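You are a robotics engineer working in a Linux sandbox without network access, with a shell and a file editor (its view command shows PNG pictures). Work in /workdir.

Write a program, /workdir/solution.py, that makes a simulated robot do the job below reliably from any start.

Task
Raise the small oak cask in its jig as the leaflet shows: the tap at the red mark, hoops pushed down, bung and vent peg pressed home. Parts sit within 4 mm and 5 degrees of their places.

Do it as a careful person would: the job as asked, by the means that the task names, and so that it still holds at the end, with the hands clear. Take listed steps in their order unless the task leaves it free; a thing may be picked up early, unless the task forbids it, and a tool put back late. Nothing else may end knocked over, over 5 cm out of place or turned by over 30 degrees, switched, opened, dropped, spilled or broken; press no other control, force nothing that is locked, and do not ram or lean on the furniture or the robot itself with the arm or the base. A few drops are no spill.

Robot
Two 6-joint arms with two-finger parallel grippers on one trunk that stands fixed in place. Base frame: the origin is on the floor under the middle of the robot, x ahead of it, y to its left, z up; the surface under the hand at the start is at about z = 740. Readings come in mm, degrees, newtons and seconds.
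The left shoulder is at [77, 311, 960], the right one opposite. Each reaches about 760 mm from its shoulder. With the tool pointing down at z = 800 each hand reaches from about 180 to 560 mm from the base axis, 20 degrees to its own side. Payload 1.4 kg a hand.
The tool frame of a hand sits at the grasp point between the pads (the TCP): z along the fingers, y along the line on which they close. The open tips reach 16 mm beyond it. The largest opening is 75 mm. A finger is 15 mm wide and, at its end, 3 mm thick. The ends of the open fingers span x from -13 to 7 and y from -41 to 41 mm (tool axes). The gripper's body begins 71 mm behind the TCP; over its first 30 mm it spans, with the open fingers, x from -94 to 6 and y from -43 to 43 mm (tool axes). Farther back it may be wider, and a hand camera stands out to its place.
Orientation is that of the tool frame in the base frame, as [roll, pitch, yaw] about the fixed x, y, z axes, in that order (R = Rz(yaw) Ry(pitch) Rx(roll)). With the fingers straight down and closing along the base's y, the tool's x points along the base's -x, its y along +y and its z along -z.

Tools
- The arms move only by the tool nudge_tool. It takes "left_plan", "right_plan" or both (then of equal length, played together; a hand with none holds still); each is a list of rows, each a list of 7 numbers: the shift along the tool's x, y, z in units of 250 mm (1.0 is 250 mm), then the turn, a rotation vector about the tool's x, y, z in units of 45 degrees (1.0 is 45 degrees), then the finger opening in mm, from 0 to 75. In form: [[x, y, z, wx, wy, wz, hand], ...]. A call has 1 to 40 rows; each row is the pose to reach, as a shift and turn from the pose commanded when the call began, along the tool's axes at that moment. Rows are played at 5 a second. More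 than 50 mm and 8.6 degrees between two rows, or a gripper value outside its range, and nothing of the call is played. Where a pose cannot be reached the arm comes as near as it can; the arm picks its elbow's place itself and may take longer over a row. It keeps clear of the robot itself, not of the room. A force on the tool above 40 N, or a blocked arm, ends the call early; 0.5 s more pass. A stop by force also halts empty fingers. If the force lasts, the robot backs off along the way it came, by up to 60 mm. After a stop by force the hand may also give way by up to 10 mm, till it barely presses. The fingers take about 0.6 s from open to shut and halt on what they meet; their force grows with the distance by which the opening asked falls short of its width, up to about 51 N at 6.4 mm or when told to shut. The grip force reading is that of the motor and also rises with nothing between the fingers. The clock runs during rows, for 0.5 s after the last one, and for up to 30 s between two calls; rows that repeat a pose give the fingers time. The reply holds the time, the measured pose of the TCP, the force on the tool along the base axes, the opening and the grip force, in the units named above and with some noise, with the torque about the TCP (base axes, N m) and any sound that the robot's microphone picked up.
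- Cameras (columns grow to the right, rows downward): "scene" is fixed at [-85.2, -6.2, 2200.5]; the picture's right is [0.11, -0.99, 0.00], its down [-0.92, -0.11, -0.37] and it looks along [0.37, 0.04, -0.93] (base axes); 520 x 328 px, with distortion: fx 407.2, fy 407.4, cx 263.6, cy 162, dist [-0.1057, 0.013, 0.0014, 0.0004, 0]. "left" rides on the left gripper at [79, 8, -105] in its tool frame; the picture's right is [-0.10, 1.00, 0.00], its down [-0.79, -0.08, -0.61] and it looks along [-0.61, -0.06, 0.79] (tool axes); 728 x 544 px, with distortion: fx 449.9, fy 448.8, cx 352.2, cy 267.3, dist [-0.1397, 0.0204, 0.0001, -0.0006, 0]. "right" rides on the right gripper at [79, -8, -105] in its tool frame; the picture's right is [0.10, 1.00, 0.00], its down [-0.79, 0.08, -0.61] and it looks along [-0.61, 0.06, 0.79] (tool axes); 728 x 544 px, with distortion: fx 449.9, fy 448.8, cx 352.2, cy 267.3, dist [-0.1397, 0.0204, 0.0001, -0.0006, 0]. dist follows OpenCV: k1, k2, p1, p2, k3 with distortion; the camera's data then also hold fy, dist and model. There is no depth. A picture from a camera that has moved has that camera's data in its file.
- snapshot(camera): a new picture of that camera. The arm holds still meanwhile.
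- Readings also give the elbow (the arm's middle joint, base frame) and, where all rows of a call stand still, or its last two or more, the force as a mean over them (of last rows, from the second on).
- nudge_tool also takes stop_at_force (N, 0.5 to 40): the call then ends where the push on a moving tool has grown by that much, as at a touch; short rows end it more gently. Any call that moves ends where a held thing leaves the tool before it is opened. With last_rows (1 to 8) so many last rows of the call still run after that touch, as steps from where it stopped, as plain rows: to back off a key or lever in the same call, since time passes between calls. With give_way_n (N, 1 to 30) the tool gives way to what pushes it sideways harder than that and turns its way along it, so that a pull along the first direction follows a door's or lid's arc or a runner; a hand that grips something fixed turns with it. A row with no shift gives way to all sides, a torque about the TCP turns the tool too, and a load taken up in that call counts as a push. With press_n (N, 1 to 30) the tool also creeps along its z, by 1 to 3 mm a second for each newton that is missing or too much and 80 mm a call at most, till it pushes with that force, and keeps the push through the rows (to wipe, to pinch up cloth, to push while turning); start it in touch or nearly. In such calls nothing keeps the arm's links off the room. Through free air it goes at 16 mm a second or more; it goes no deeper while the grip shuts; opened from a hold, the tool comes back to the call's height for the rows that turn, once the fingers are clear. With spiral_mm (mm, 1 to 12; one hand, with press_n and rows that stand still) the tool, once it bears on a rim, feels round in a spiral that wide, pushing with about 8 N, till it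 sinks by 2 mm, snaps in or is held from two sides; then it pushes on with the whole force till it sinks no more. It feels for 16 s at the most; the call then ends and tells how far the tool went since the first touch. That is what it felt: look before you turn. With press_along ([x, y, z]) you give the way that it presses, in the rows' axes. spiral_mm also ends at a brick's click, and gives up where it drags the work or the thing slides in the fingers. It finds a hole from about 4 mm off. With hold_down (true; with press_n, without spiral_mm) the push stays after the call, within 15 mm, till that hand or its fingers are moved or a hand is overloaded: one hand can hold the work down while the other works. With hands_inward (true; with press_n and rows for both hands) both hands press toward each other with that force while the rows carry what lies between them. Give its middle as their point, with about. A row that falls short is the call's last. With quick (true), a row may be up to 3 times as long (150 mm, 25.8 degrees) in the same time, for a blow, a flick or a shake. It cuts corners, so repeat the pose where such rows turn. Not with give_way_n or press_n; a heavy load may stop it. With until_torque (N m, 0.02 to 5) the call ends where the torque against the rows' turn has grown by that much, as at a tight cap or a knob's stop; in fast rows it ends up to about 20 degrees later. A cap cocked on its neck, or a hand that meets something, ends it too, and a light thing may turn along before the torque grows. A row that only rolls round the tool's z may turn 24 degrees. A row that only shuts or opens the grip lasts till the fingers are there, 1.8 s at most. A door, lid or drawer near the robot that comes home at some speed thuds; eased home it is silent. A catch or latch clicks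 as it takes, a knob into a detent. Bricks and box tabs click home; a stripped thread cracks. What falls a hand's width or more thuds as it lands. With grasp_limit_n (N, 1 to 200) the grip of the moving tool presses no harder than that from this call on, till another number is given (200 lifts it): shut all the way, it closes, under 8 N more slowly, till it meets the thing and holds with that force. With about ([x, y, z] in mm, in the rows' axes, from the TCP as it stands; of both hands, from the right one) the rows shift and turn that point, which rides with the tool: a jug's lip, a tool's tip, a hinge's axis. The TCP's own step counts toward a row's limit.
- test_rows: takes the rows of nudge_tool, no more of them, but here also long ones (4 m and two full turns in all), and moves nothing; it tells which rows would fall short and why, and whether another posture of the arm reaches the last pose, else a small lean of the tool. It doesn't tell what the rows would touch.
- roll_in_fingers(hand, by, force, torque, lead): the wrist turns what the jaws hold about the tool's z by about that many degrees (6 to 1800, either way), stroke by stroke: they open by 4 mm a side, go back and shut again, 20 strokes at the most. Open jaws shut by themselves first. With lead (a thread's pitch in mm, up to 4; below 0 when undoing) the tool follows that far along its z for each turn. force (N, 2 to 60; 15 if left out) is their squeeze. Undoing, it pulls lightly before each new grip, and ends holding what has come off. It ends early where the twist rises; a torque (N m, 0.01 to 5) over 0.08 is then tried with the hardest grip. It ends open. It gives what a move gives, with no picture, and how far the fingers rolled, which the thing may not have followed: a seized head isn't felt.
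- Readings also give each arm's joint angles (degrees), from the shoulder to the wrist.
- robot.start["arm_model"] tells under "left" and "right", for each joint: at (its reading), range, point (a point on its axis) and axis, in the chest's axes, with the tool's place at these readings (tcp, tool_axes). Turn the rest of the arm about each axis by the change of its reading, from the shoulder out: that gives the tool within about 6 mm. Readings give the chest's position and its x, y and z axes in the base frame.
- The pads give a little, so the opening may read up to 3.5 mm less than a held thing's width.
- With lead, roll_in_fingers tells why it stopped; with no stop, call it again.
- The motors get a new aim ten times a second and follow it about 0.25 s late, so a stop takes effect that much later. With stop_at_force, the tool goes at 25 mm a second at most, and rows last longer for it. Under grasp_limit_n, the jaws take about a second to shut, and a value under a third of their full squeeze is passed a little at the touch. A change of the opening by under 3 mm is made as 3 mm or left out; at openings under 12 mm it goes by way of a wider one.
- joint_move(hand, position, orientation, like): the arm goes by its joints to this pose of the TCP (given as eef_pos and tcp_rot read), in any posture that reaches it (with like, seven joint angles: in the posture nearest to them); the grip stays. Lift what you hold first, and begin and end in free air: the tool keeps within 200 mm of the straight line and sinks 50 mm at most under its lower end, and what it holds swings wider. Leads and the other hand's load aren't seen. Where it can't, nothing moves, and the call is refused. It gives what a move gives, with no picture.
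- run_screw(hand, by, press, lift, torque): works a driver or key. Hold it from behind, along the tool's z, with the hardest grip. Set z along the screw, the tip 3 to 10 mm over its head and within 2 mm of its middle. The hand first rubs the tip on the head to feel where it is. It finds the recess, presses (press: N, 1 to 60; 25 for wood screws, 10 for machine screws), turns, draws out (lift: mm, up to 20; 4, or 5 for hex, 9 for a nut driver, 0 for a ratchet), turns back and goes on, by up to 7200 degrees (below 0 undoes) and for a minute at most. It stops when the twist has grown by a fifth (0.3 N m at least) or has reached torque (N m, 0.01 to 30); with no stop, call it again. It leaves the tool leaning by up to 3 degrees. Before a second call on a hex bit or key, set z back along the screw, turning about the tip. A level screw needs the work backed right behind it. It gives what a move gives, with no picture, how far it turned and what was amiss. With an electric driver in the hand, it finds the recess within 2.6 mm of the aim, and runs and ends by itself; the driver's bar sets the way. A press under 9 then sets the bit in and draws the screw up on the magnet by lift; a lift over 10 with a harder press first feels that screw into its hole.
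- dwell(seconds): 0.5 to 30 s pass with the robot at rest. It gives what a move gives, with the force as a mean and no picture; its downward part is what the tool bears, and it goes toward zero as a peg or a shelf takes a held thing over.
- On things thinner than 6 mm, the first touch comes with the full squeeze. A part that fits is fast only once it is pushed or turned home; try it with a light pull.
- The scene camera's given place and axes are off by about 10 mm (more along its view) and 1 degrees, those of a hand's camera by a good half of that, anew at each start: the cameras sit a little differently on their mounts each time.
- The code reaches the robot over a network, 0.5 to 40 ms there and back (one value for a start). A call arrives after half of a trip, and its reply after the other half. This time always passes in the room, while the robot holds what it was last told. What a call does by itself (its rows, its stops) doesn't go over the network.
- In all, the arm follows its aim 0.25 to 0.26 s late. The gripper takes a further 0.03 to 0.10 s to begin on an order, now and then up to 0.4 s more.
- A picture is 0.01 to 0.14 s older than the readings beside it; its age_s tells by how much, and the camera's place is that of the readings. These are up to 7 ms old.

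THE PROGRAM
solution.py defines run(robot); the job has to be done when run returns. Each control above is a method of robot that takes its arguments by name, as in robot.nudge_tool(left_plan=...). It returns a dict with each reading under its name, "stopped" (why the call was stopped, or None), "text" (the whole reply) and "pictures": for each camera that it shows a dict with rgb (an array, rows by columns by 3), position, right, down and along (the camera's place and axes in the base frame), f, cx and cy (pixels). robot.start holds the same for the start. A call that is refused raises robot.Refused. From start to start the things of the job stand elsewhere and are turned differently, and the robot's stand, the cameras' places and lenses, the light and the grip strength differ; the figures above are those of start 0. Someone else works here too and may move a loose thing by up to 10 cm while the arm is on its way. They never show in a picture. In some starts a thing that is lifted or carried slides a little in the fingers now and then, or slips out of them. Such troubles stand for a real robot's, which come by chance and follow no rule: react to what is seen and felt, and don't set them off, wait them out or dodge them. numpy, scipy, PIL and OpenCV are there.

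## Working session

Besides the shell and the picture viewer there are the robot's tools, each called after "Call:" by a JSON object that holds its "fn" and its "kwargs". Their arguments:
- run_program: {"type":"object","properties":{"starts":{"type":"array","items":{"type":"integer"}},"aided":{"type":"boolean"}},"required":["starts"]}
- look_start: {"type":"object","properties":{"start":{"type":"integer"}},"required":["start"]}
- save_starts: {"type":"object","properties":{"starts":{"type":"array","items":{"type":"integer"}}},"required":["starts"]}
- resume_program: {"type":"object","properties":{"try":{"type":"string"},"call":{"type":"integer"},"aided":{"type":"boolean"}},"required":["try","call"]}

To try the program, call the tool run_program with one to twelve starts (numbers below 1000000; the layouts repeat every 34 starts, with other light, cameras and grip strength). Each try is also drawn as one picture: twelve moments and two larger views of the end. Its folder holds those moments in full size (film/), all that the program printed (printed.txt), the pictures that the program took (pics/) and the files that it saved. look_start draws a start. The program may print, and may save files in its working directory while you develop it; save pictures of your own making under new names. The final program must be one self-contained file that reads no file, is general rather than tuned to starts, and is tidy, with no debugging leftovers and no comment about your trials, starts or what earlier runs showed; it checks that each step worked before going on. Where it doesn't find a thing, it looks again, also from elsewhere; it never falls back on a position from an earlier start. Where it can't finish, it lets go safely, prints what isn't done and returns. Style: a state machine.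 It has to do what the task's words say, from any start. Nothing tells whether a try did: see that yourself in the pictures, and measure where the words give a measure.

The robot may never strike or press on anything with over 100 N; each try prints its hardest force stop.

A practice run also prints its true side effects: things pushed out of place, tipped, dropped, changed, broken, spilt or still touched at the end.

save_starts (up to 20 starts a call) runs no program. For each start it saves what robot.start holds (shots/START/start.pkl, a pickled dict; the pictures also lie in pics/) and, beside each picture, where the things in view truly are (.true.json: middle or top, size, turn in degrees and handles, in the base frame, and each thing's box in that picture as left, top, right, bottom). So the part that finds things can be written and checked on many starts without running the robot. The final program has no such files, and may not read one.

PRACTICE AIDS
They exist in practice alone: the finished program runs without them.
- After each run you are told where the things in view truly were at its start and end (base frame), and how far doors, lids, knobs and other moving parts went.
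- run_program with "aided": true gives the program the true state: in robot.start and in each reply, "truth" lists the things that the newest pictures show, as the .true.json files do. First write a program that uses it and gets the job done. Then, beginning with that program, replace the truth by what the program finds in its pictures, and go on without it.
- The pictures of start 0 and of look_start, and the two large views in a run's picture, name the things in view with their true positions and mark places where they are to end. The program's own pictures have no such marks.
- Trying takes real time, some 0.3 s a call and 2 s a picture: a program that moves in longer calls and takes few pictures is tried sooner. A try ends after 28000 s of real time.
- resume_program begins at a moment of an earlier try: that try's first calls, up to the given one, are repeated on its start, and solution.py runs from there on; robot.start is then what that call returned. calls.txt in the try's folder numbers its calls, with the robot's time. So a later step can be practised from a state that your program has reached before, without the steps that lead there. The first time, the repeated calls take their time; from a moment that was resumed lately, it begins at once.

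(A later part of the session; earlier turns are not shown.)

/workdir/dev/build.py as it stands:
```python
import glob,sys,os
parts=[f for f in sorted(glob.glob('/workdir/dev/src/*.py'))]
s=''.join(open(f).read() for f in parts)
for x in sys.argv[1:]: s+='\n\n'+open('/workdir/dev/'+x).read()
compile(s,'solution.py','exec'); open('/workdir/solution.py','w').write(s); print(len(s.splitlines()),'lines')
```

View /tmp/s.png

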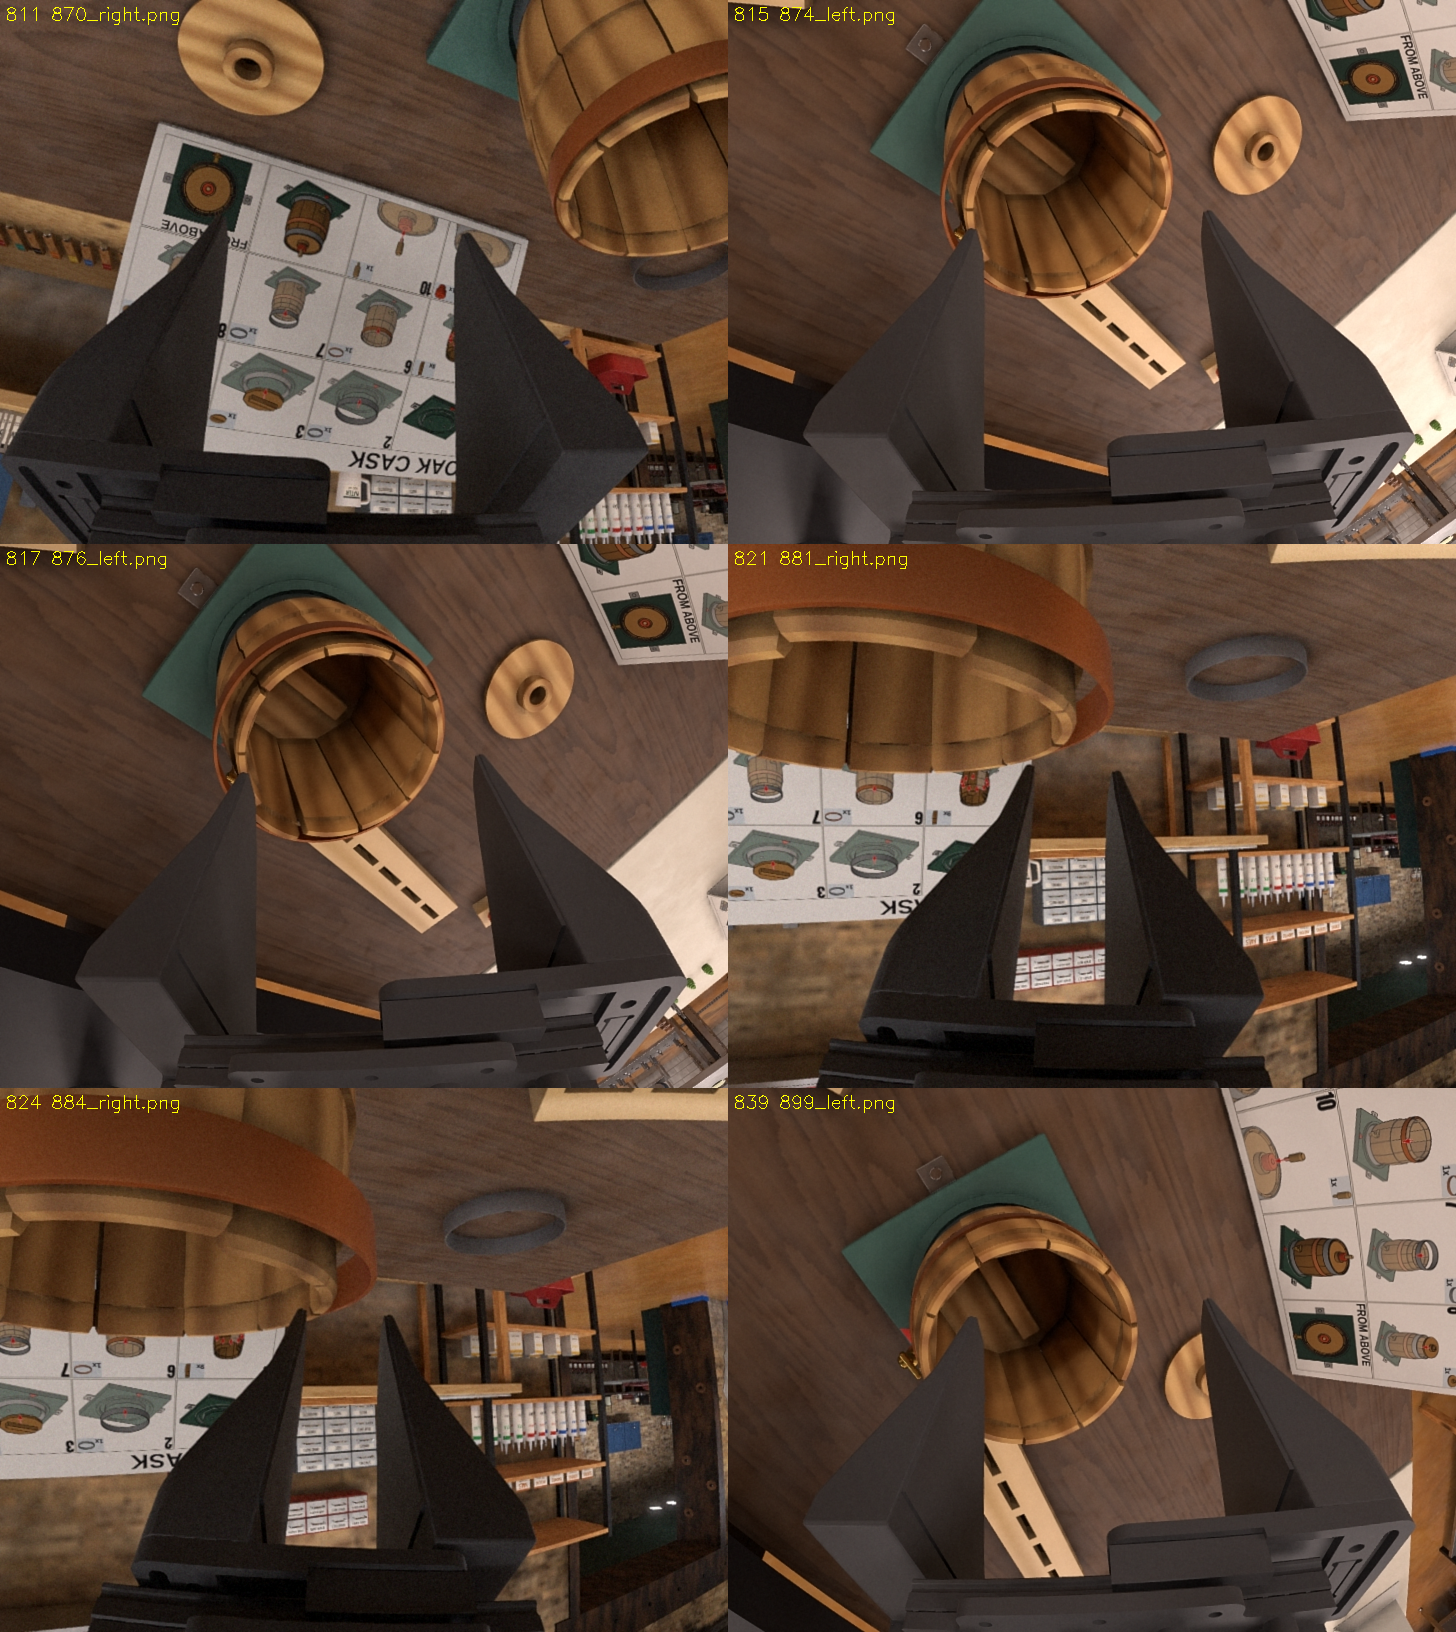

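```bash
cd /workdir; cat dev/src/80_handle.py dev/src/85_steps.py
```

```text
# ---------------------------------------------------------------- handling

IN_HAND = np.array([1.3, 1.2, 1.3, 0.5, 1.5, 0.5])
SLIDING = np.array([True, False, True, False, True, False])
STANDING = np.array([0.5, 1.2, 0.4, 0.5, 1.6, 0.8])
IN_GROOVE = np.array([1, 1, 0.3, 0.5, 0.7, 1])
IN_SOCKET = np.array([0.8, 1, 0.3, 0.5, 0.7, 0.2])
BERTH = 62.0        # what a resting arm keeps from a working one


def footing(cell):
    """The jig and what lies at the foot of the cask, as marks for the cameras."""
    return [body for body in cell.group(cell.bodies["jig"]) if body.pose[2, 3] < TABLE + 40 and body not in cell.staves()]


def offset(target, body, point=(0, 0, 0)):
    """How far a point of a body is from where a target pose has it, in the target's axes."""
    return apply(inv(target) @ body.pose, point) - point


def loose_camera(view, middle, doubt, riders=()):
    return Loose(view, doubt * np.array([1, 1, 0.6, 0.16, 0.16, 0.16]), inv(view.pose) @ shift(*middle), riders)


def align(cell, view, anchors, middle, doubt=3.0):
    """Corrects the pose of a fresh view, and of its arm near a point, against things whose places are known.

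    The view is marked as astray if they should show in it but do not.
    """
    arm = cell.arms[view.hand]
    if anchors:
        loose = loose_camera(view, middle, doubt, [arm.held] if arm.held else [])
        results = fit([view], anchors, cell.scene, [loose], [loose]).values()
        if not any(seen(result, 0.55) for result in results):
            loose.set(np.zeros(6))
            view.astray = any(result.count > 12 for result in results)
    arm.local = view.pose @ inv(arm.calibration.tool(view.q) @ arm.calibration.mount())
    return view


def locate(cell, views, anchors, body, sigma, pivot=np.eye(4), doubt=3.0, wider=3.0):
    """Fits a body to fresh views, which are aligned with the anchors. Returns how well it fits; None if it is not seen.

    A poor fit is tried again with a wider sigma. If it stays poor, the body keeps its pose.
    """
    middle, anchors = body.centre(), [anchor for anchor in anchors if anchor is not body]
    for view in views:
        align(cell, view, anchors, middle, doubt)
    trials = [(0.45, None, {thing: thing.pose for thing in (body, *views)})]
    for freedom, handicap in ((1.0, 0.0), (wider, 0.07)):
        loose = Loose(body, np.multiply(freedom, sigma), pivot)
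        cameras = [loose_camera(view, middle, doubt) for view in views if anchors]
        result = fit(views, [*anchors, body], cell.scene, [loose, *cameras], [loose])[body]
        trials.append((result.overall - handicap, result, {thing: thing.pose for thing in (body, *views)}))
        for thing, at in trials[0][2].items():
            thing.pose = at
        if result.overall > 0.8:
            break
    _, result, poses = max(trials, key=lambda trial: trial[0])
    for thing, at in poses.items():
        thing.pose = at
    for view in views:
        align(cell, view, [], middle)
    for arm in cell.arms.values():
        if arm.held is body:
            arm.take(body)
        arm.carry()
    return result


def sight_held(cell, arm, eyes, anchors, doubt=1.0):
    """Corrects where an arm's load is, from the cameras of some arms.

    A load can slide far only in the plane of the pads, and the other arm's camera alone tells little else.
    """
    sigma = doubt * IN_HAND * np.where(SLIDING | (arm in eyes), 1, 0.3)
    views = [cell.look(eye) for eye in eyes]
    return locate(cell, views, anchors, arm.held, sigma, inv(arm.grip) @ shift(0, 0, 10), wider=1 + 2 * SLIDING)


def go(cell, arm, posture, opening=None):
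    """Travels to a posture; the other arm is parked first if it is in the way."""
    other = cell.other(arm)
    arm.local = np.eye(4)
    if not other.held and apart(arm.spheres(posture[None]), other.spheres(other.q))[0] < BERTH:
        cell.park(other)
    try:
        arm.travel(posture, opening)
    except NoWay:
        cell.park(other)
        arm.travel(posture, opening)


def watch(cell, arm, points, skip=(), planned=(), along=np.zeros(3), elevation=(15, 60)):
    """Brings an arm's camera to where it sees the points, clear of the postures planned for the other arm.

    A line of sight that follows the given direction is preferred. If there is no such place, the arm is parked.
    Returns whether it watches.
    """
    other, middle = cell.other(arm), points.mean(0)
    arm.local = np.eye(4)
    for distance in ((180, 300), (280, 430)):
        options = np.r_[[arm.q], cell.viewpoints(arm, middle, distance, elevation, 12000, 170)]
        for posture in planned:
            options = options[apart(arm.spheres(options), other.spheres(posture)) > BERTH] if len(options) else options
        if not len(options):
            continue
        gaps, shown = arm.gaps(options), cell.visible(arm, options, points, skip).mean(1)
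        sight = (arm.tool(options) @ arm.calibration.mount())[:, :3, 3] - middle
        merit = 8 * shown - norm(sight) / 100 - norm((options - arm.q) * arm.LEVER) / 700
        merit += 0.4 * (options == arm.q).all(1) + np.minimum(gaps, 40) / 30 + np.abs(unit(sight[:, :2]) @ along[:2])
        rise = np.degrees(np.arcsin(unit(sight)[:, 2]))
        able = (gaps > 18) & (shown > 0.2) & (rise > elevation[0] - 5) & (rise < elevation[1] + 5)
        for posture in options[able][np.argsort(-merit[able])[:3]]:
            with suppress(NoWay):
                if (posture != arm.q).any():
                    arm.travel(posture, 75)
                return True
    cell.park(arm)
    return False


def reach_for(cell, move):
    """Brings the open fingers round a part, looking at it twice on the way."""
    arm, body, pinch = move.arm, move.body, move.pinch
    in_jig = body.stand is cell.bodies["jig"]
    anchors = footing(cell) if in_jig else crown(cell) if in_hole(cell, body) else cell.group(body.stand)
    go(cell, arm, arm.calibration.solve(raised(body.pose @ move.grasp, pinch.lift))[0], pinch.opening)
    for height, doubt in ((pinch.depth + 5, 4.0), (0, 1.5)):
        if body.shape in (STAVE, TAP_STAVE) and anchors:
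            sigma, pivot = (1 + doubt / 4) * IN_GROOVE if in_jig else IN_SOCKET, shift(*FOOT)
        elif anchors:
            sigma, pivot = [1, 1, 0.5, 0.6, 0.6, 1], np.eye(4)
        else:
            sigma, pivot = doubt * np.array([1, 1, 0.6, 0.16, 0.16, 0.5]), shift(*apply(move.grasp, [0, 0, 10]))
        view = cell.look(arm)
        found = locate(cell, [view], anchors, body, sigma, pivot, doubt)
        if not found or view.astray and not in_jig and body.stand is not cell.refound:
            raise Trouble(f"the {body.name} is not where it was")
        arm.settle(raised(body.pose @ move.grasp, height), 1.5 + height / 8, (0, 0, 12), 2 if height else 3)


def height_amiss(pinch, width):
    """How much higher the fingers belong, as far as the width that they hold of a stave tells."""
    if pinch is BY_FACES and not 6 < width < 9.2:
        return 3.5 * np.sign(width - 8)
    return -3.0 * (pinch is BY_EDGES and width < 39)


def grasp(cell, move):
    """Closes the fingers on a part and makes sure that they have it."""
    arm, body, pinch, hold = move.arm, move.body, move.pinch, move.hold
    reach_for(cell, move)
    arm.shut(pinch.width, squeeze=pinch.squeeze)
    if height_amiss(pinch, arm.width):
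        hold = inv(body.pose) @ raised(body.pose @ hold, height_amiss(pinch, arm.width))
        arm.set_opening(pinch.opening)
        arm.settle(body.pose @ hold, 1.5, (0, 0, 12), 2)
        arm.shut(pinch.width)
    if not 0.55 * pinch.width - 0.3 < arm.width < pinch.width + 4:
        let_go(arm, pinch)
        raise Trouble(f"the fingers have missed the {body.name}")
    body.pose, body.stand, cell.refound = arm.tool() @ inv(hold), None, None
    arm.take(body)


def pick(cell, move):
    """Takes a part, from where it sits or from the other hand, and lifts it clear."""
    arm, giver, body = move.arm, cell.other(move.arm), move.body
    slot = slot_of(cell, body)
    away = move.pinch.lift * UP if slot is None else body.pose[:3, :3] @ way_in(cell, slot)
    grasp(cell, move)
    if giver.held is body:
        giver.take(None)
        giver.set_opening(65)
        giver.slide(giver.tool() @ shift(0, 0, -35))
    arm.ease(raised(arm.tool(), 24), fade=0)
    arm.slide(raised(arm.tool(), away - 24 * UP))


def bring(cell, move, targets):
    """Carries the held part to above the best of its targets, and returns that one."""
    arm, pinch = move.arm, move.pinch
    for hold in (inv(arm.grip), move.hold):
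        index = cheapest(arm, arm.held, pinch, hold[None], np.zeros(1), targets)[2]
        if index is not None:
            go(cell, arm, arm.calibration.solve(raised(targets[index], pinch.lift) @ hold)[0])
            return targets[index]
    raise Trouble(f"the {arm.held.name} cannot be set down as it is held")


def within_reach(arm, targets, point):
    """The least tip of the held part about one of its points that lets the arm reach all the targets."""
    a, b = grid(*[np.arange(-4, 4.1, 0.5)] * 2)
    tips = shift(*point) @ turn(0, a) @ turn(1, b) @ shift(*-point)
    room = arm.solve(targets[:, None] @ tips @ inv(arm.grip))[1].min(0)
    return tips[np.argmax(np.minimum(room, 5) - 0.7 * np.hypot(a, b))]


def steer(arm, target, point=(0, 0, 0), within=1.0, tries=3):
    """Moves the held part through free air to a pose, with most care for one of its points."""
    arm.settle(target @ inv(arm.grip), within, apply(arm.grip, point), tries)


def bear(arm, target, force, point=(0, 0, 0), fade=2, tremor=1.5):
    """Moves the held part to a pose while one of its points pushes with a force (N, in the pose's axes)."""
    arm.ease(target @ inv(arm.grip), 2.0, target[:3, :3] @ force, apply(arm.grip, point), fade, tremor)


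def stir(arm, target, radius, down):
    """Rubs the held part round a pose under a light push, so that it finds its hole."""
    spiral = ring(radius, 0, 12)[np.arange(13) % 12] * np.interp(range(13), [0, 2, 8, 12], [0.3, 1, 1, 0])[:, None]
    arm.ease(target @ shift(*spiral.T) @ inv(arm.grip), 4.0, -down * UP, arm.grip[:3, 3], 2, 1.5)


def let_go(arm, pinch):
    """Opens the fingers a little and lifts them off. If they jam between other things, they open less."""
    arm.take(None)
    arm.ease(arm.tool(), fade=4, tremor=1.2)
    low, rise = arm.tool(), pinch.depth + 4
    for slack in (RELEASE, 3.5):
        arm.set_opening(pinch.width + slack)
        arm.ease(raised(low, rise), fade=0, tremor=1.5)
        if arm.tool()[2, 3] - low[2, 3] > 0.4 * rise:
            return arm.slide(raised(arm.tool(), pinch.lift - rise))
    raise Trouble(f"the {arm.hand} fingers do not come free")


def back_off(arm):
    """Frees a hand that may be in touch with something: empty fingers open a little, and the hand rises."""
    if not arm.held and arm.opening < 1:
        arm.set_opening(arm.width + RELEASE)
    if arm.gaps(arm.q[None], skip=[arm.cell.other(arm)])[0] < 10:
        with suppress(Trouble):
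            arm.slide(raised(arm.tool(), 25))


# ---------------------------------------------------------------- putting parts in place

RIM = 165.0
SEATS = {"first iron hoop": 15.0, "bottom": 29.0, "copper hoop": 106.8, "second iron hoop": 145.0,
         "head": 153.0, "bung": 161.0, "peg": 176.0}
ENTRIES = {**SEATS, "copper hoop": RIM, "second iron hoop": RIM, "head": RIM, "bung": 174.0, "peg": 188.0}


def entries(cell, body):
    """The poses in which a part other than a stave may meet the jig or the cask."""
    return cell.bodies["jig"].pose @ shift(0, 0, ENTRIES[body.name]) @ (turn(2, [90, -90]) if body.shape is BOTTOM else AROUND)


def is_home(cell, body):
    """Whether a part is where it belongs in the end."""
    if body.name not in SEATS:
        foot = norm(apply(cell.bodies["jig"].pose @ SLOTS, [FOOT])[:, 0] - apply(body.pose, FOOT))
        return foot.min() < 3.5 and tilt(body.pose) < 7
    errors = untwist(inv(raised(entries(cell, body), SEATS[body.name] - ENTRIES[body.name])) @ body.pose)
    error = errors[np.abs(errors[:, 5]).argmin()]
    return norm(error[:3]) < 3.5 and (norm(error[3:]) < 4.5 or body.shape is not BOTTOM and tilt(body.pose) < 6)


def lay_in_jig(cell, move):
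    """Sets the held hoop or bottom down in the jig."""
    arm, body, anchors = move.arm, move.body, footing(cell)
    if body.shape is BOTTOM:
        sight_held(cell, arm, [arm], [], 2.5)
    target = bring(cell, move, entries(cell, body))
    for _ in range(3):
        for height, doubt in ((17, 2.5), (12, 1.0)):
            sight_held(cell, arm, [arm], anchors, doubt)
            steer(arm, raised(target, height), within=height / 12)
        bear(arm, raised(target, -1), -2.5 * UP, fade=6, tremor=1.8)
        if offset(target, body)[2] < 3:
            break
        arm.ease(raised(arm.tool(), 17))
    let_go(arm, move.pinch)
    body.pose = target
    found = locate(cell, [cell.look(arm)], anchors, body, [1, 1, 0.3, 0.3, 0.3, 1.5 * (body.shape is BOTTOM)])
    if not found or not is_home(cell, body):
        raise Trouble(f"the {body.name} is not seen to lie as it should")
    body.pose = target @ twist(untwist(inv(target) @ body.pose) * [1, 1, 0, 0, 0, 1] * (body.shape is BOTTOM))


def feel_for_groove(arm, seat, tip, free_side):
    """Puts the held stave's foot on the hoop, slides it inward until it drops, and lets it down along the hoop.

    The touch on the hoop tells the seat's height better than sight does. Returns the foot's offset and the seat as felt.
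    """
    def foot():
        return offset(seat, arm.held, FOOT)

    def push(x, y, z, outward, down, fade=2):
        bear(arm, seat @ shift(x, y * free_side, z) @ tip, [outward, 0, -down], FOOT, fade)

    push(6, 0, 19, 0, 1.2)
    touch = foot()[2]
    if abs(touch - 20.7) > 2 and touch > 11:
        push(6, 0, touch - 3, 0, 1.2)
        if foot()[2] > touch - 1.5:
            seat = raised(seat, foot()[2] - 20.5)
    for side, inward, down in ((0, 0.5, 1.6), (1.5, 0.9, 1.6), (1.5, 0.3, 3), (3.5, 1.4, 1.6), (3, 0.3, 3),
                               (-2, 1.4, 2), (-1.5, 0.3, 4)):
        if foot()[2] > 17.5 and foot()[0] > -8:
            push(0, side, 19.5, -inward, down)
    for side, outward, down in ((0, 0.1, 1), (1.5, 0.6, 2.5), (-1.5, -0.3, 4), (0, 0, 7)):
        before = np.inf
        while (down == 1 or foot()[2] > 2.8) and foot()[0] < 3.5 + 20 * (down == 1) and foot()[2] < min(18.5, before - 1.5):
            before = foot()[2]
            push(0.3, side, max(before - 4, 0), outward, down, 1)
    return foot(), seat


def stand_in_slot(cell, move):
    """Sets the held stave in its slot, while the other arm watches. Returns whether it is clearly seen to stand there."""
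    arm, other, stave, jig, anchors = move.arm, cell.other(move.arm), move.body, cell.bodies["jig"], footing(cell)
    seat, way = jig.pose @ SLOTS[move.slot], way_in(cell, move.slot)
    stations = seat @ shift(*np.array([way * [1.5, 1.5, 1], way, [6, 0, 27], [0, 0, 0]]).T)
    planned, room = arm.calibration.solve(stations @ within_reach(arm, stations[1:], FOOT) @ inv(arm.grip))
    first = 0 if room[0] > 8 and arm.gaps(planned[:1], skip=[other])[0] > 6 else 1
    go(cell, arm, planned[first])
    marks = np.r_[apply(stave.pose, [(62, y, z) for y in (-17, 17) for z in (0, 5, 60, 135)]),
                  apply(seat, [(66, y, 22) for y in (-25, 0, 25)]), apply(jig.pose, ring(100, 14, 4, 45))]
    eyes = [other] * watch(cell, other, marks, [stave], planned[first:], 1.5 * arm.tool()[:3, 1]) + [arm]
    sight_held(cell, arm, eyes, anchors, 1.3)
    aim = seat
    for attempt in range(5):
        tip = within_reach(arm, stations[2:], FOOT)
        for x in (15, 6, 6, 6) if way[0] > 12 and attempt == 0 else (6, 6, 6):
            steer(arm, aim @ shift(x, 0, 27) @ tip, FOOT, 1.8, 2)
            sight_held(cell, arm, eyes if attempt else eyes[:1], anchors, 0.6)
            if (np.abs(offset(aim, stave, FOOT)[:2] - [6, 0]) < [3, 2]).all():
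                break
        foot, felt = feel_for_groove(arm, aim, tip, (np.sign(way[1]) or 1) * (-1) ** (attempt // 2))
        if foot[2] < 3.5:
            break
        arm.ease(np.array([raised(stave.pose, 29 - foot[2]), felt @ shift(8, 0, 29) @ tip]) @ inv(arm.grip), fade=0)
        outside, inside = foot[2] < 11 and foot[0] > 2, foot[2] > 17 and foot[0] < 3
        aim = aim @ shift(5 * int(inside) - 6 * int(outside), 0, 0)
    else:
        arm.ease(stations[1] @ tip @ inv(arm.grip), fade=0)
        raise Trouble(f"the {stave.name} has not gone into the groove")
    if abs(foot[1]) > 1.5:
        bear(arm, felt @ shift(0, -0.5 * foot[1], foot[2]) @ tip, [0, 0, -0.9], FOOT, 4)
    let_go(arm, move.pinch)
    stave.pose = seat
    return seen(locate(cell, [cell.look(eyes[0])], anchors, stave, STANDING, shift(*FOOT)))
```

```bash
cd /workdir; grep -l "copper hoop" runs/0[45]*/printed.txt | while read f; do echo "$f: $(grep -c copper $f) :: $(grep copper $f | head -4 | tr '\n' '|')"; done; ls -d runs/04[5-9]* runs/05* | tr '\n' ' '; cat dev/job.py; cat build.py
```

```text
runs/042_start4/printed.txt: 1 :: Giving up: the bottom cannot be brought within reach. Not in place: bottom, first rack stave 0, first rack stave 1, first rack stave 2, first rack stave 3, first rack stave 4, second rack stave 0, second rack stave 1, second rack stave 2, second rack stave 3, second rack stave 4, copper hoop, second iron hoop, head, bung, peg.|
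runs/043_start4/printed.txt: 1 :: Giving up: row 1 steps farther than a row can; nothing moved. Not in place: first rack stave 0, first rack stave 1, first rack stave 2, first rack stave 3, first rack stave 4, second rack stave 0, second rack stave 1, second rack stave 2, second rack stave 3, second rack stave 4, copper hoop, second iron hoop, head, bung, peg.|
runs/044_start4/printed.txt: 1 :: Giving up: the second rack stave 0 cannot be found. Not in place: first rack stave 0, first rack stave 1, first rack stave 2, first rack stave 3, first rack stave 4, second rack stave 0, second rack stave 1, second rack stave 2, second rack stave 3, second rack stave 4, copper hoop, second iron hoop, head, bung, peg.|
runs/046_start0/printed.txt: 1 :: Giving up: the second rack stave 3 cannot be brought within reach. Not in place: first rack stave 1, first rack stave 2, second rack stave 3, copper hoop, second iron hoop, head, bung, peg.|
runs/046_start5/printed.txt: 1 :: Giving up: the second rack stave 0 cannot be brought within reach. Not in place: first rack stave 1, second rack stave 0, copper hoop, second iron hoop, head, bung, peg.|
runs/048_start55/printed.txt: 1 :: Giving up: the second rack stave 4 cannot be found. Not in place: second rack stave 4, copper hoop, second iron hoop, head, bung, peg.|
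runs/050_start37/printed.txt: 1 :: Giving up: the copper hoop cannot be set down as it is held. Not in place: copper hoop, second iron hoop, head, bung, peg.|
runs/050_start38/printed.txt: 1 :: Giving up: the fingers have missed the first rack stave 0. Not in place: first rack stave 0, first rack stave 1, first rack stave 2, first rack stave 3, first rack stave 4, second rack stave 0, second rack stave 1, second rack stave 2, second rack stave 3, second rack stave 4, copper hoop, second iron hoop, head, bung, peg.|
runs/050_start40/printed.txt: 1 :: Giving up: the bottom cannot be brought within reach. Not in place: bottom, first rack stave 0, first rack stave 1, first rack stave 2, first rack stave 3, first rack stave 4, second rack stave 0, second rack stave 1, second rack stave 2, second rack stave 3, second rack stave 4, copper hoop, second iron hoop, head, bung, peg.|
runs/050_start42/printed.txt: 1 :: Giving up: the fingertips cannot get at the bottom. Not in place: bottom, first rack stave 0, first rack stave 1, first rack stave 2, first rack stave 3, first rack stave 4, second rack stave 0, second rack stave 1, second rack stave 2, second rack stave 3, second rack stave 4, copper hoop, second iron hoop, head, bung, peg.|
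runs/050_start46/printed.txt: 1 :: Giving up: the right arm cannot follow a straight way. Not in place: copper hoop, second iron hoop, head, bung, peg.|
runs/050_start52/printed.txt: 1 :: Giving up: the bottom cannot be brought within reach. Not in place: bottom, first rack stave 0, first rack stave 1, first rack stave 2, first rack stave 3, first rack stave 4, second rack stave 0, second rack stave 1, second rack stave 2, second rack stave 3, second rack stave 4, copper hoop, second iron hoop, head, bung, peg.|
runs/051_start42/printed.txt: 1 :: Giving up: the bottom cannot be brought within reach. Not in place: bottom, first rack stave 0, first rack stave 1, first rack stave 2, first rack stave 3, first rack stave 4, second rack stave 0, second rack stave 1, second rack stave 2, second rack stave 3, second rack stave 4, copper hoop, second iron hoop, head, bung, peg.|
runs/052_start76/printed.txt: 1 :: Giving up: the bottom cannot be brought within reach. Not in place: bottom, first rack stave 0, first rack stave 1, first rack stave 2, first rack stave 3, first rack stave 4, second rack stave 0, second rack stave 1, second rack stave 2, second rack stave 3, second rack stave 4, copper hoop, second iron hoop, head, bung, peg.|
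runs/055_start76/printed.txt: 1 :: Giving up: the staves cannot all be brought to their slots. Not in place: first rack stave 0, first rack stave 1, first rack stave 2, first rack stave 3, first rack stave 4, second rack stave 1, second rack stave 2, second rack stave 3, second rack stave 4, copper hoop, second iron hoop, head, bung, peg.|
runs/056_start131/printed.txt: 1 :: place: the copper hoop has not gone over the staves|
runs/056_start135/printed.txt: 7 :: place: the copper hoop is not seen on its seat|search: the copper hoop cannot be found|search: the copper hoop cannot be found|arrange: the copper hoop cannot be brought within reach|
runs/045_start13 runs/045_start6 runs/045_start9 runs/046_start0 runs/046_start5 runs/047_start0 runs/047_start5 runs/048_start34 runs/048_start41 runs/048_start47 runs/048_start55 runs/049_start0 runs/050_start37 runs/050_start38 runs/050_start40 runs/050_start42 runs/050_start46 runs/050_start51 runs/050_start52 runs/050_start64 runs/051_start42 runs/052_start54 runs/052_start61 runs/052_start71 runs/052_start72 runs/052_start74 runs/052_start76 runs/052_start80 runs/052_start85 runs/052_start86 runs/052_start89 runs/053_start54 runs/054_start35 runs/054_start36 runs/054_start43 runs/054_start44 runs/054_start45 runs/054_start48 runs/054_start49 runs/054_start50 runs/054_start53 runs/054_start56 runs/055_start76 runs/056_start107 runs/056_start125 runs/056_start126 runs/056_start127 runs/056_start128 runs/056_start130 runs/056_start131 runs/056_start133 runs/056_start134 runs/056_start135 DBG.n=('',)
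def tr(*n):
    return ' '.join('%s%s/%s'%(t['name'].split()[0],tuple(int(x) for x in t['centre']),t['tilt']) for t in DBG.truth if any(k in t['name'] for k in n))
def tilts():
    d={int(round(((t['yaw']+90)%360)/36))%10:t['tilt'] for t in DBG.truth if 'stave' in t['name'] and norm(np.subtract(t['centre'][:2],DBG.cell.bodies['jig'].pose[:2,3]))<90}
    return ''.join(str(min(9,int(d[k]))) if k in d else '-' for k in range(10))
def tnear(b):
    t=truth(b.name.split()[-1] if b.name in SEATS else 'stave',b.centre()); return t and (t['name'],(np.array(t['centre'])-b.centre()).round(),t['yaw'],t['tilt'])
_wrap('rim_lines',lambda r,*a:P('  leans',r[0],tilts(),'clarity',(r[1]*10).round()))
_ph=plan_hooking
def plan_hooking(cell):
    r=_ph(cell)
    if _sys._getframe(1).f_code.co_name=='fit_copper_hoop': P('  hooking slot %.1f'%((r[0]-180)%360/36),*r[1:])
    return r
_wrap('hoop_heights',lambda r,cell,v,h:P('  heights',r,tnear(h)))
_wrap("recognise",lambda r,cell,v,b,l,g,*a:P('  recognise',r,len(v),len(g),b.centre(),'tilt',tilt(b.pose),'z',b.pose[:3,2],'x',b.pose[:3,0],tnear(b)))
_wrap('follow_stand',lambda r,cell,v,b:P('  stand',b.name,b.pose[:2,3],heading(b.pose[:,0])))
_wrap('lay_down',lambda r,cell,m,*a:P('  laid down',m.body.centre(),tnear(m.body)))
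_wrap('shove',lambda r,cell,b:P('  shoved to',b.centre(),tnear(b)))
_wrap('plan_shove',lambda r,cell,b:P('  shoved plan',r[0],r[1].hand,'lean',180-tilt(r[2]),'x',r[2][:3,0],tnear(b)))
_sh0=Arm.shut
def _s(s,*a,**k): _sh0(s,*a,**k); P('  shut',s.width)
Arm.shut=_s
_th=Arm.thrust
def _t(s,T,f,p): _th(s,T,f,p); P('  thrust',f[2],s.held and _rel(s.held),s.cell.snapped,s.force)
Arm.thrust=_t
_wrap('work_in',lambda r,arm,*a:P('  work_in',r))
HOOK={}; FIRST='choose'
class Job2(Job):
    def run(s,state):
        while state:
            n=state.__name__; m=s.move
            if n=='choose':
                s.cell.note(s.cell.robot.dwell(seconds=0.5)); ckpt('choose',s,s.cell.robot)
                if m: P('DONE',m.body.name,m.body.stand and m.body.stand.name,tnear(m.body),tilts())
                if 'choose' in HOOK and HOOK['choose'](s): return
            elif n=='fetch': P('STATE fetch',m.body.name,m.arm.hand,'pinch',STAVE_PINCHES.index(m.pinch) if m.pinch in STAVE_PINCHES else '','lean %d'%np.degrees(np.arccos(-m.grasp[2,2])).round(),'from',slot_of(s.cell,m.body),'slot',getattr(m,'slot',''))
            elif n!='place': P('STATE',n)
            try:
                if n in HOOK and n!='choose': HOOK[n](s)
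                state=state()
            except Exception as t:
                s.trouble,s.setbacks=t,s.setbacks+1
                P('TROUBLE',n,s.setbacks,repr(t))
                if not isinstance(t,Trouble): _tb.print_exc(file=_LOG); _LOG.flush()
                state=s.recover if s.setbacks<PATIENCE else s.give_up
        P('END',[p.name for p in s.remaining()] if s.surveyed else 'unsurveyed'); print('END left',len(s.remaining()) if s.surveyed else 'all','clock',DBG.clock)
@guarded
def run(robot):
    job=restore(robot)
    if isinstance(job,Cell):
        cell,job=job,Job2(robot); job.cell=cell; cell.snapped=False; job.surveyed=True; cell.fences=[f for f in cell.fences if f is not getattr(cell,'unseen',0)]
        for b in cell.bodies.values(): b.__dict__.setdefault('stand',None)
    job=job or Job2(robot); DBG.cell=job.cell; job.origins={}; job.__dict__.setdefault('arranged',0)
    job.run(getattr(job,FIRST) if job.surveyed else job.survey)cat: build.py: No such file or directory
```

```bash
cd /workdir; cat dev/src/70_grasp.py dev/src/82_fetch.py
```

```text
# ---------------------------------------------------------------- choosing grasps

class Pinch:
    """The ways to pinch a part: at spots on its top whose y is the closing line, leaning about that line.

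    With a skew the fingers come down turned by so many degrees, and their squeeze turns the part square to them.
    Leaning fingers reach past a thin round part, so that their tips do not squeeze it away.
    """

    def __init__(self, spots, width, depth, clearance, lift, skews=(0,), cost=0.0, squeeze=200, past=0.0):
        self.width, self.depth, self.lift, self.squeeze = width, depth, lift, squeeze
        skew, flip, lean = grid(skews, [0, 180], np.arange(-20, 71, 5))
        ahead, slant = 3.5 * np.clip(lean / 30, -1, 1), np.sin(np.radians(lean))
        tools = (turn(2, flip) @ DOWN @ shift(-past * slant, 0, depth - (5.1 - np.abs(ahead)) * np.abs(slant))
                 @ turn(1, -lean) @ shift(-1.2 - ahead, 0, -15.8))
        spots = spots.reshape(-1, 1, 4, 4)
        self.poses, self.holds = [(spots @ each).reshape(-1, 4, 4) for each in (turn(2, skew) @ tools, tools)]
        self.ups = np.repeat(spots[:, 0, :3, 2], len(tools), axis=0)
        self.leans, self.skews = np.tile(lean, len(spots)), np.tile(skew, len(spots))
        self.costs = (self.leans / 35) ** 2 + (self.skews / 35) ** 2 + cost
        self.opening = width + 2 * clearance


AROUND = turn(2, np.arange(0, 360, 10))
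PINCHES = {
    IRON: Pinch(AROUND @ shift(0, 63.7, 20), 2, 11, 11, 30),
    COPPER: Pinch(AROUND @ shift(0, 68.5, 16), 2, 10, 11, 30),
    BOTTOM: Pinch(shift([-26, -13, 0, 13, 26], 0, 22), 16, 13, 10, 30),
    HEAD: Pinch(AROUND[:18] @ shift(0, 0, 21), 37.5, 12, 10, 30),
    BUNG: Pinch(AROUND[:18] @ shift(0, 0, 28), 29, 10, 9, 30, squeeze=30),
    PEG: Pinch(AROUND[:18] @ shift(0, 0, 36.8), 13.4, 14.5, 9, 30, past=3),
}
TURNING = Pinch(shift([-15, 0, 15], 0, 22), 16, 12.5, 29.5, 30, np.arange(-60, 61, 10))
BY_FACES = Pinch(shift(57.6, 0, 150) @ turn(2, 90), 8.0, 17.5, 11, 36)
BY_SIDES = Pinch(shift(59.3, 0, 150), 38, 16, 8, 34, cost=1.0)
BY_TIP = Pinch(shift(59.3, 0, 150), 38, 10, 8, 34, cost=5.0)
STAVE_PINCHES = BY_FACES, BY_SIDES, BY_TIP
ALONG = shift(0, 0, [50, 65, 80, 95])
BY_EDGES = Pinch(ALONG[:, None] @ shift([70, 52.8], 0, 0) @ turn(2, [0, 180]) @ turn(1, 90), 42, 12.5, 9, 45)
BY_BELLY = Pinch(shift(61.4, [21, -21], 78) @ turn(2, [90, -90]) @ turn(1, 90), 16, 22, 11, 45)
LYING_PINCHES = {
    STAVE: (BY_EDGES, BY_BELLY),
    TAP_STAVE: (BY_EDGES, BY_BELLY),
    BUNG: (Pinch(AROUND @ shift(14.6, 0, 21) @ turn(1, 90), 29, 21, 10, 35, squeeze=30),),
    PEG: (Pinch(AROUND @ shift(6.7, 0, 28) @ turn(1, 90), 13.4, 10.5, 10, 35),),
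}
RELEASE = 9.0
AWKWARD = 60.0      # the cost of a grasp for which the part must first be moved


def lying(body):
    return body.shape in LYING_PINCHES and tilt(body.pose) > 45


def raised(T, lift):
    """A pose moved up by a height, or along a vector."""
    return shift(*(lift if np.ndim(lift) else lift * UP)) @ T


def tipped(T, azimuth, out, z, tip):
    """Upright poses shifted toward an azimuth and up, and tipped so that that side is lower."""
    side = turn(2, azimuth - heading(T[..., 0]))
    return T @ side @ shift(out, 0, z) @ turn(1, tip) @ inv(side)


def strain(arm, tools, lift, stretch=False):
    """Postures for tool poses and for the same poses lifted, and a cost that grows toward the joints' limits.

    Fine work needs a bent elbow; otherwise the arm may stretch.
    """
    q, room = arm.calibration.solve(np.stack([tools, raised(tools, lift)]))
    room = np.minimum(room, (q[..., 2] - (5 if stretch else 12)) / 3).min(0)
    return q, np.where(room > 3.5, 7 / np.maximum(room, 1), np.inf)


def nearness(gap, least):
    return np.where(gap > least, 2 / np.maximum(gap, 0.5), np.inf)


def rate(arm, tools, width, lift, skip=(), least=1.5, stretch=False):
    """What each tool pose costs an arm that comes from above; endless where it cannot be taken."""
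    q, cost = strain(arm, tools, lift, stretch)
    able = np.isfinite(cost)
    if able.any():
        with arm.unbiased():
            gap = arm.gaps(q[:, able], width, (*skip, arm.cell.other(arm)), loaded=False).min(0)
        cost[able] += nearness(gap, least)
    return cost


def plan_hooking(cell):
    """The azimuth toward which the copper hoop is best hooked over the leaning staves.

    With it come the hoop's shifts from the cask's axis that leave most room: hooked, and drawn across.
    """
    tops = np.concatenate([apply(stave.pose, ring(61, 150, 21)[[-1, 0, 1]]) for stave in cell.staves()])
    tops, plans = (tops - cell.bodies["jig"].pose[:3, 3]) * [1, 1, 0], []
    shifts = np.stack(grid(np.arange(-17, 18), np.arange(-17, 18), [0]), -1)
    for azimuth in range(0, 360, 9):
        toward = np.cos(np.radians(heading(tops) - azimuth))
        hooked, drawn = tops[toward > -0.05], np.where(toward[:, None] > 0.3, 61 * unit(tops), tops)
        spans = [cdist(shifts, points).max(1) for points in (hooked, drawn)]
        least = [span.min() for span in spans]
        plans.append((max(least) + 0.2 * sum(least), azimuth, *(shifts[span.argmin()] for span in spans)))
    return min(plans, key=lambda plan: plan[0])[1:]


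def leeway(arm, body, holds, targets):
    """What holds cost in view of how a part is tipped on top of the cask.

    The copper hoop is best held across from where it is hooked, so that the inner finger has room.
    """
    if body.shape is not COPPER:
        outward = tipped(targets, heading(targets[0, :3, 3] - arm.kinematics.base), 5, 13, 5)
        return np.minimum(strain(arm, outward[:, None] @ holds, 0)[1], 4)
    azimuth, hooked, _ = plan_hooking(arm.cell)
    toward = (targets[:, None] @ holds - targets[:, None])[..., :3, 3] @ turn(2, azimuth)[:3, 0]
    return np.maximum(40 + toward, 0) / 8 + strain(arm, tipped(raised(targets, hooked), azimuth, 0, 13, 8)[:, None] @ holds, -13)[1]


def cheapest(arm, body, pinch, holds, costs, targets):
    """The least total cost over holds and targets, with the index of each."""
    tools = targets[:, None] @ holds
    costs = costs + np.zeros(tools.shape[:2])
    if body.shape in (IRON, COPPER, HEAD) and (targets[:, 2, 3] > TABLE + 100).any():
        costs += leeway(arm, body, holds, targets)
    bound = strain(arm, tools, pinch.lift)[1] + costs
    order = np.argsort(bound, axis=None)[:np.isfinite(bound).sum()]
    for first in range(0, len(order), 200):
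        target, hold = np.unravel_index(order[first:first + 200], bound.shape)
        total = costs[target, hold] + rate(arm, tools[target, hold], pinch.width + RELEASE, pinch.lift, [body], 0.3)
        if np.isfinite(total).any():
            return total.min(), hold[total.argmin()], target[total.argmin()]
    return np.inf, None, None


def grasp_costs(arm, body, pinch):
    """What each way of pinching a body from above costs; the fingers may touch a lid itself."""
    costs, up = pinch.costs.copy(), pinch.ups @ body.pose[2, :3]
    above = up >= max(up.max() - 0.005, 0.7)
    skip = [body] * (body.shape in (BOTTOM, HEAD))
    costs[above] += np.minimum(rate(arm, body.pose @ pinch.poses[above], pinch.opening, pinch.lift, skip), AWKWARD)
    return np.where(above, costs, np.inf)


class Move:
    """An arm, a body, and one way of pinching it.

    A stave's move names its slot and, if the stave lies, the other arm's move that lifts it. A move that only
    shifts a part on the table names the spots that will do.
    """

    def __init__(self, arm, body, pinch, index, cost):
        self.arm, self.body, self.pinch, self.cost = arm, body, pinch, cost
        self.grasp, self.hold = pinch.poses[index], pinch.holds[index]
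        self.slot, self.lifting, self.spots = None, None, None


def best_move(moves):
    return min(moves, key=lambda move: move.cost, default=None)


def plan_move(cell, body, targets):
    """The cheapest arm and grasp for moving a body to one of some targets; None if there is none."""
    moves = []
    for arm, pinch in itertools.product(cell.arms.values(), LYING_PINCHES[body.shape] if lying(body) else [PINCHES[body.shape]]):
        costs = grasp_costs(arm, body, pinch)
        able = np.flatnonzero(np.isfinite(costs))
        cost, hold, _ = cheapest(arm, body, pinch, pinch.holds[able], costs[able], targets)
        if np.isfinite(cost):
            moves.append(Move(arm, body, pinch, able[hold], cost))
    return best_move(moves)


def ready(move):
    """Whether there is a move, and its part can be taken as it lies."""
    return move is not None and move.cost < AWKWARD


def plan_turn(cell, body, targets):
    """The cheapest skewed squeeze after which the bottom can be moved to a target; None if there is none."""
    moves = []
    for arm in cell.arms.values():
        costs = grasp_costs(arm, body, TURNING)
        for skew in set(TURNING.skews) - {0}:
            index = np.where(TURNING.skews == skew, costs, np.inf).argmin()
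            move = Move(arm, body, TURNING, index, costs[index])
            turned = Body(body.name, BOTTOM, body.pose @ move.grasp @ inv(move.hold))
            with cell.without(body):
                later = plan_move(cell, turned, targets) if ready(move) else None
            if ready(later):
                move.cost += 2 * later.cost
                moves.append(move)
    return best_move(moves)


MEETINGS = on_table(*grid(range(300, 551, 50), range(-150, 251, 50), range(0, 360, 20), range(110, 311, 40))) @ shift(*-FOOT)


def meeting(arm, stave, giving, taking):
    """A free posture in which the other arm holds a stave out upright to an arm; None if there is none.

    Giving and taking are the strains of the two arms at the meeting places.
    """
    cell, giver, cost = arm.cell, arm.cell.other(arm), giving[1] + taking[1]
    order = np.argsort(cost)[:np.isfinite(cost).sum()]
    for k in order[::len(order) // 40 + 1]:
        with giver.unbiased(), arm.unbiased():
            spheres = giver.spheres(giving[0][:1, k], 65), arm.spheres(taking[0][0, k], BY_FACES.opening)
        load = apply(MEETINGS[k], stave.shape.skin()), 0.0
        if apart(*spheres)[0] > 35 and all(cell.gaps(*each, [stave]) > 25 for each in (*spheres, load)):
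            return giving[0][0, k]
    return None


def plan_offers(arm, stave):
    """For some of an arm's grasps by the faces, the other arm's cheapest move that picks a lying stave up for it."""
    giver, offers = arm.cell.other(arm), {}
    wanted = {k: strain(arm, MEETINGS @ BY_FACES.poses[k], BY_FACES.lift)
              for k in np.flatnonzero(np.isin(BY_FACES.leans, (20, 30, 40, 50)))}
    moves = [Move(giver, stave, pinch, k, cost) for pinch in LYING_PINCHES[stave.shape]
             for k, cost in enumerate(grasp_costs(giver, stave, pinch)) if np.isfinite(cost) and pinch.leans[k] % 10 == 0]
    for move in sorted(moves, key=lambda move: move.cost):
        giving = strain(giver, MEETINGS @ move.hold, 0)
        offers.update({k: move for k in wanted if k not in offers and meeting(arm, stave, giving, wanted[k]) is not None})
    return offers


# ---------------------------------------------------------------- parts that are hard to get at

def clearance(cell, body, poses):
    """How far a body would keep from all other things at each of some poses."""
    return cell.gaps(apply(poses, body.shape.skin()), 0.0, [body], floor=0)


def square_up(cell, move):
    """Turns the bottom where it lies, by closing the fingers askew on its bar."""
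    arm, body = move.arm, move.body
    reach_for(cell, move)
    arm.shut(16, 17.0)
    turned = arm.tool() @ inv(move.hold)
    body.pose = on_table(*turned[:2, 3], heading(turned[:, 0]), body.pose[2, 3] - TABLE)
    arm.set_opening(40)
    arm.slide(raised(arm.tool(), 30))
    if not locate(cell, [cell.look(arm)], [], body, [6, 6, 1, 0.3, 0.3, 6]):
        raise Trouble("the bottom has not turned as meant")


FINGERTIP = np.array([(x, y, 15.8) for x in (-3.9, 6.3) for y in (-1.6, 1.6)])
FLANK = np.array([1.2, 0.0, 9.0])


def pushes(body, along):
    """Where fingertips that move along a direction meet a part squarely: inside a hoop, else behind its rim or grip.

    With each place come the distances behind it at which they may start, and their push down (N).
    """
    for height in (5, 13):
        eye = np.r_[body.centre()[:2], TABLE + height] - 120 * along * (body.shape not in (IRON, COPPER))
        depth, _, normal = cast([body], eye, along[None])
        if depth[0] < 200 and unit(normal[0, :2]) @ along[:2] < -0.88:
            yield eye + depth[0] * along, (11, 22, 36), 1.5


def drags(body, along):
    """The same for fingertips that bear on the bottom's bar and drag it lengthwise."""
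    if body.shape is BOTTOM and abs(body.pose[:3, 0] @ along) > 0.97:
        yield apply(body.pose, [0, 0, 25]) + 4 * along, (4,), 4.5


def plan_touch(arm, body, wall, slacks, way):
    """The cheapest pose from which the closed fingers can push a wall along a way: its cost, itself, and their stroke."""
    toward, lean, roll, slack = grid(heading(wall - arm.kinematics.base) + np.arange(-45, 46, 15), range(12, 67, 3),
                                     range(0, 360, 15), slacks)
    turns = turn(2, toward) @ turn(1, -lean) @ turn(2, roll) @ DOWN
    touching = np.c_[apply(turns, [FLANK])[:, 0, :2], apply(turns, FINGERTIP)[..., 2].min(1)]
    tools = shift(*(wall - touching - slack[:, None] * unit(way)).T) @ turns
    strokes = way + (slack[:, None] - 4) * unit(way)
    costs = (lean / 35) ** 2 + slack / 20 + sum(strain(arm, shift(*(k * strokes).T) @ tools, 30, True)[1] for k in (0, 1))
    for share, skip in ((0, []), (1, [body]), (0.5, [body])):
        able = np.argsort(costs)[:min(1500, np.isfinite(costs).sum())]
        tools, strokes, costs = tools[able], strokes[able], costs[able]
        costs += rate(arm, shift(*(share * strokes).T) @ tools, 0, 30, skip, stretch=True)
    return min(zip(costs, tools, strokes), key=lambda touch: touch[0], default=(np.inf, None, None))


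def plan_shove(cell, body):
    """The free way that brings a part nearest to an arm and into open space; with it the arm, its pose, stroke and push.

    Dragging is less sure than pushing, and is tried only where no push gains anything.
    """
    ways = np.concatenate([np.zeros((1, 3))] + [ring(length, 0, 36) for length in (22, 36, 56, 90)])
    gaps = np.array([clearance(cell, body, shift(*(share * ways).T) @ body.pose) for share in np.linspace(0, 1, 5)])
    ends = (body.centre() + ways)[:, :2]
    far = np.min([norm(ends - arm.kinematics.base[:2]) for arm in cell.arms.values()], 0)
    costs = np.maximum(np.abs(far - 400), 50) + np.maximum(np.abs(ends[:, 1]), 430) - np.minimum(gaps[-1], 50) / 8
    free = [k for k in np.argsort(costs) if k and gaps[:, k].min() > min(gaps[0, k] - 3, 4)]
    gains = np.count_nonzero(costs[free] < costs[0])
    for holds, chosen in ((pushes, free[:gains]), (drags, free[:gains]), (pushes, free[gains:])):
        for way in ways[chosen]:
            for wall, slacks, down in holds(body, unit(way)):
                touches = {arm: plan_touch(arm, body, wall, slacks, way) for arm in cell.arms.values()}
                arm = min(touches, key=lambda arm: touches[arm][0])
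                if np.isfinite(touches[arm][0]):
                    return way, arm, *touches[arm][1:], down
    raise Trouble(f"the fingertips cannot get at the {body.name}")


def shove(cell, body):
    """Moves a part over the table with the closed fingertips."""
    way, arm, tool, stroke, down = plan_shove(cell, body)
    go(cell, arm, arm.calibration.solve(raised(tool, 30))[0], 0)
    align(cell, cell.look(arm), cell.group(body.stand) or [body], apply(tool, FLANK), 3.0)
    arm.settle(tool, 2.0, FLANK, 2)
    for share in (0, 1):
        arm.ease(raised(tool, share * stroke - 3 * UP), 3.0, down * (0.6 * share * unit(way) - UP), FLANK, 3, 1.6)
    body.pose = raised(body.pose, way)
    arm.ease(raised(arm.tool(), 3 * UP - 6 * unit(way)), 5.0, fade=0)
    arm.slide(raised(arm.tool(), 30))


def offer(cell, move):
    """Has the other arm, which holds the stave, present it to the move's arm."""
    giver = cell.other(move.arm)
    sight_held(cell, giver, [giver], [], 2.5)
    taking = strain(move.arm, MEETINGS @ move.grasp, move.pinch.lift)
    for hold in (inv(giver.grip), move.lifting.hold):
        posture = meeting(move.arm, move.body, strain(giver, MEETINGS @ hold, 0), taking)
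        if posture is not None:
            return go(cell, giver, posture)
    raise Trouble(f"the {move.body.name} cannot be handed over as it is held")


def free_spots(cell, body, attitudes, margin):
    """Poses in which a body would rest on the table in one of some attitudes, with a margin from all else."""
    centred = [pose(T[:3, :3], -T[:3, :3] @ body.shape.middle) for T in attitudes]
    laid = np.array([raised(T, -apply(T, body.shape.corners)[:, 2].min()) for T in centred])
    spots = (on_table(*grid(range(330, 691, 30), range(-390, 511, 30), range(0, 360, 30)))[:, None] @ laid).reshape(-1, 4, 4)
    return spots[clearance(cell, body, spots) > margin]


def lay_down(cell, move, spots):
    """Puts the held part down on the best of some spots."""
    arm = move.arm
    spot = bring(cell, move, spots)
    arm.ease(spot @ inv(arm.grip), force=-UP, point=apply(arm.grip, move.body.shape.middle))
    let_go(arm, move.pinch)
    move.body.pose = spot


def plan_shift(cell, move):
    """A move that lays a part where another move can take it; None if there is none."""
    for margin in (40, 14):
        spots = free_spots(cell, move.body, [move.body.pose], margin)
        costs = rate(move.arm, spots @ move.grasp, move.pinch.opening, move.pinch.lift, [move.body])
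        spots = spots[np.argsort(costs)[:min(150, np.isfinite(costs).sum())]]
        shifting = plan_move(cell, move.body, spots) if len(spots) else None
        if ready(shifting):
            shifting.spots = spots
            return shifting
    return None


def set_aside(cell, move):
    """Lays the held part on a free spot of the table, so that it cannot fall over if that can be done."""
    body = move.body
    lowest = [resting(body.shape, *way) for way in FALLEN.get(body.shape, [(0, 0)])]
    for attitudes, margin in ((lowest, 45), (lowest, 12), ([body.pose], 12)):
        if move.arm.held:
            with suppress(Trouble):
                return lay_down(cell, move, free_spots(cell, body, attitudes, margin))
    raise Trouble(f"the {body.name} cannot be laid aside")
```

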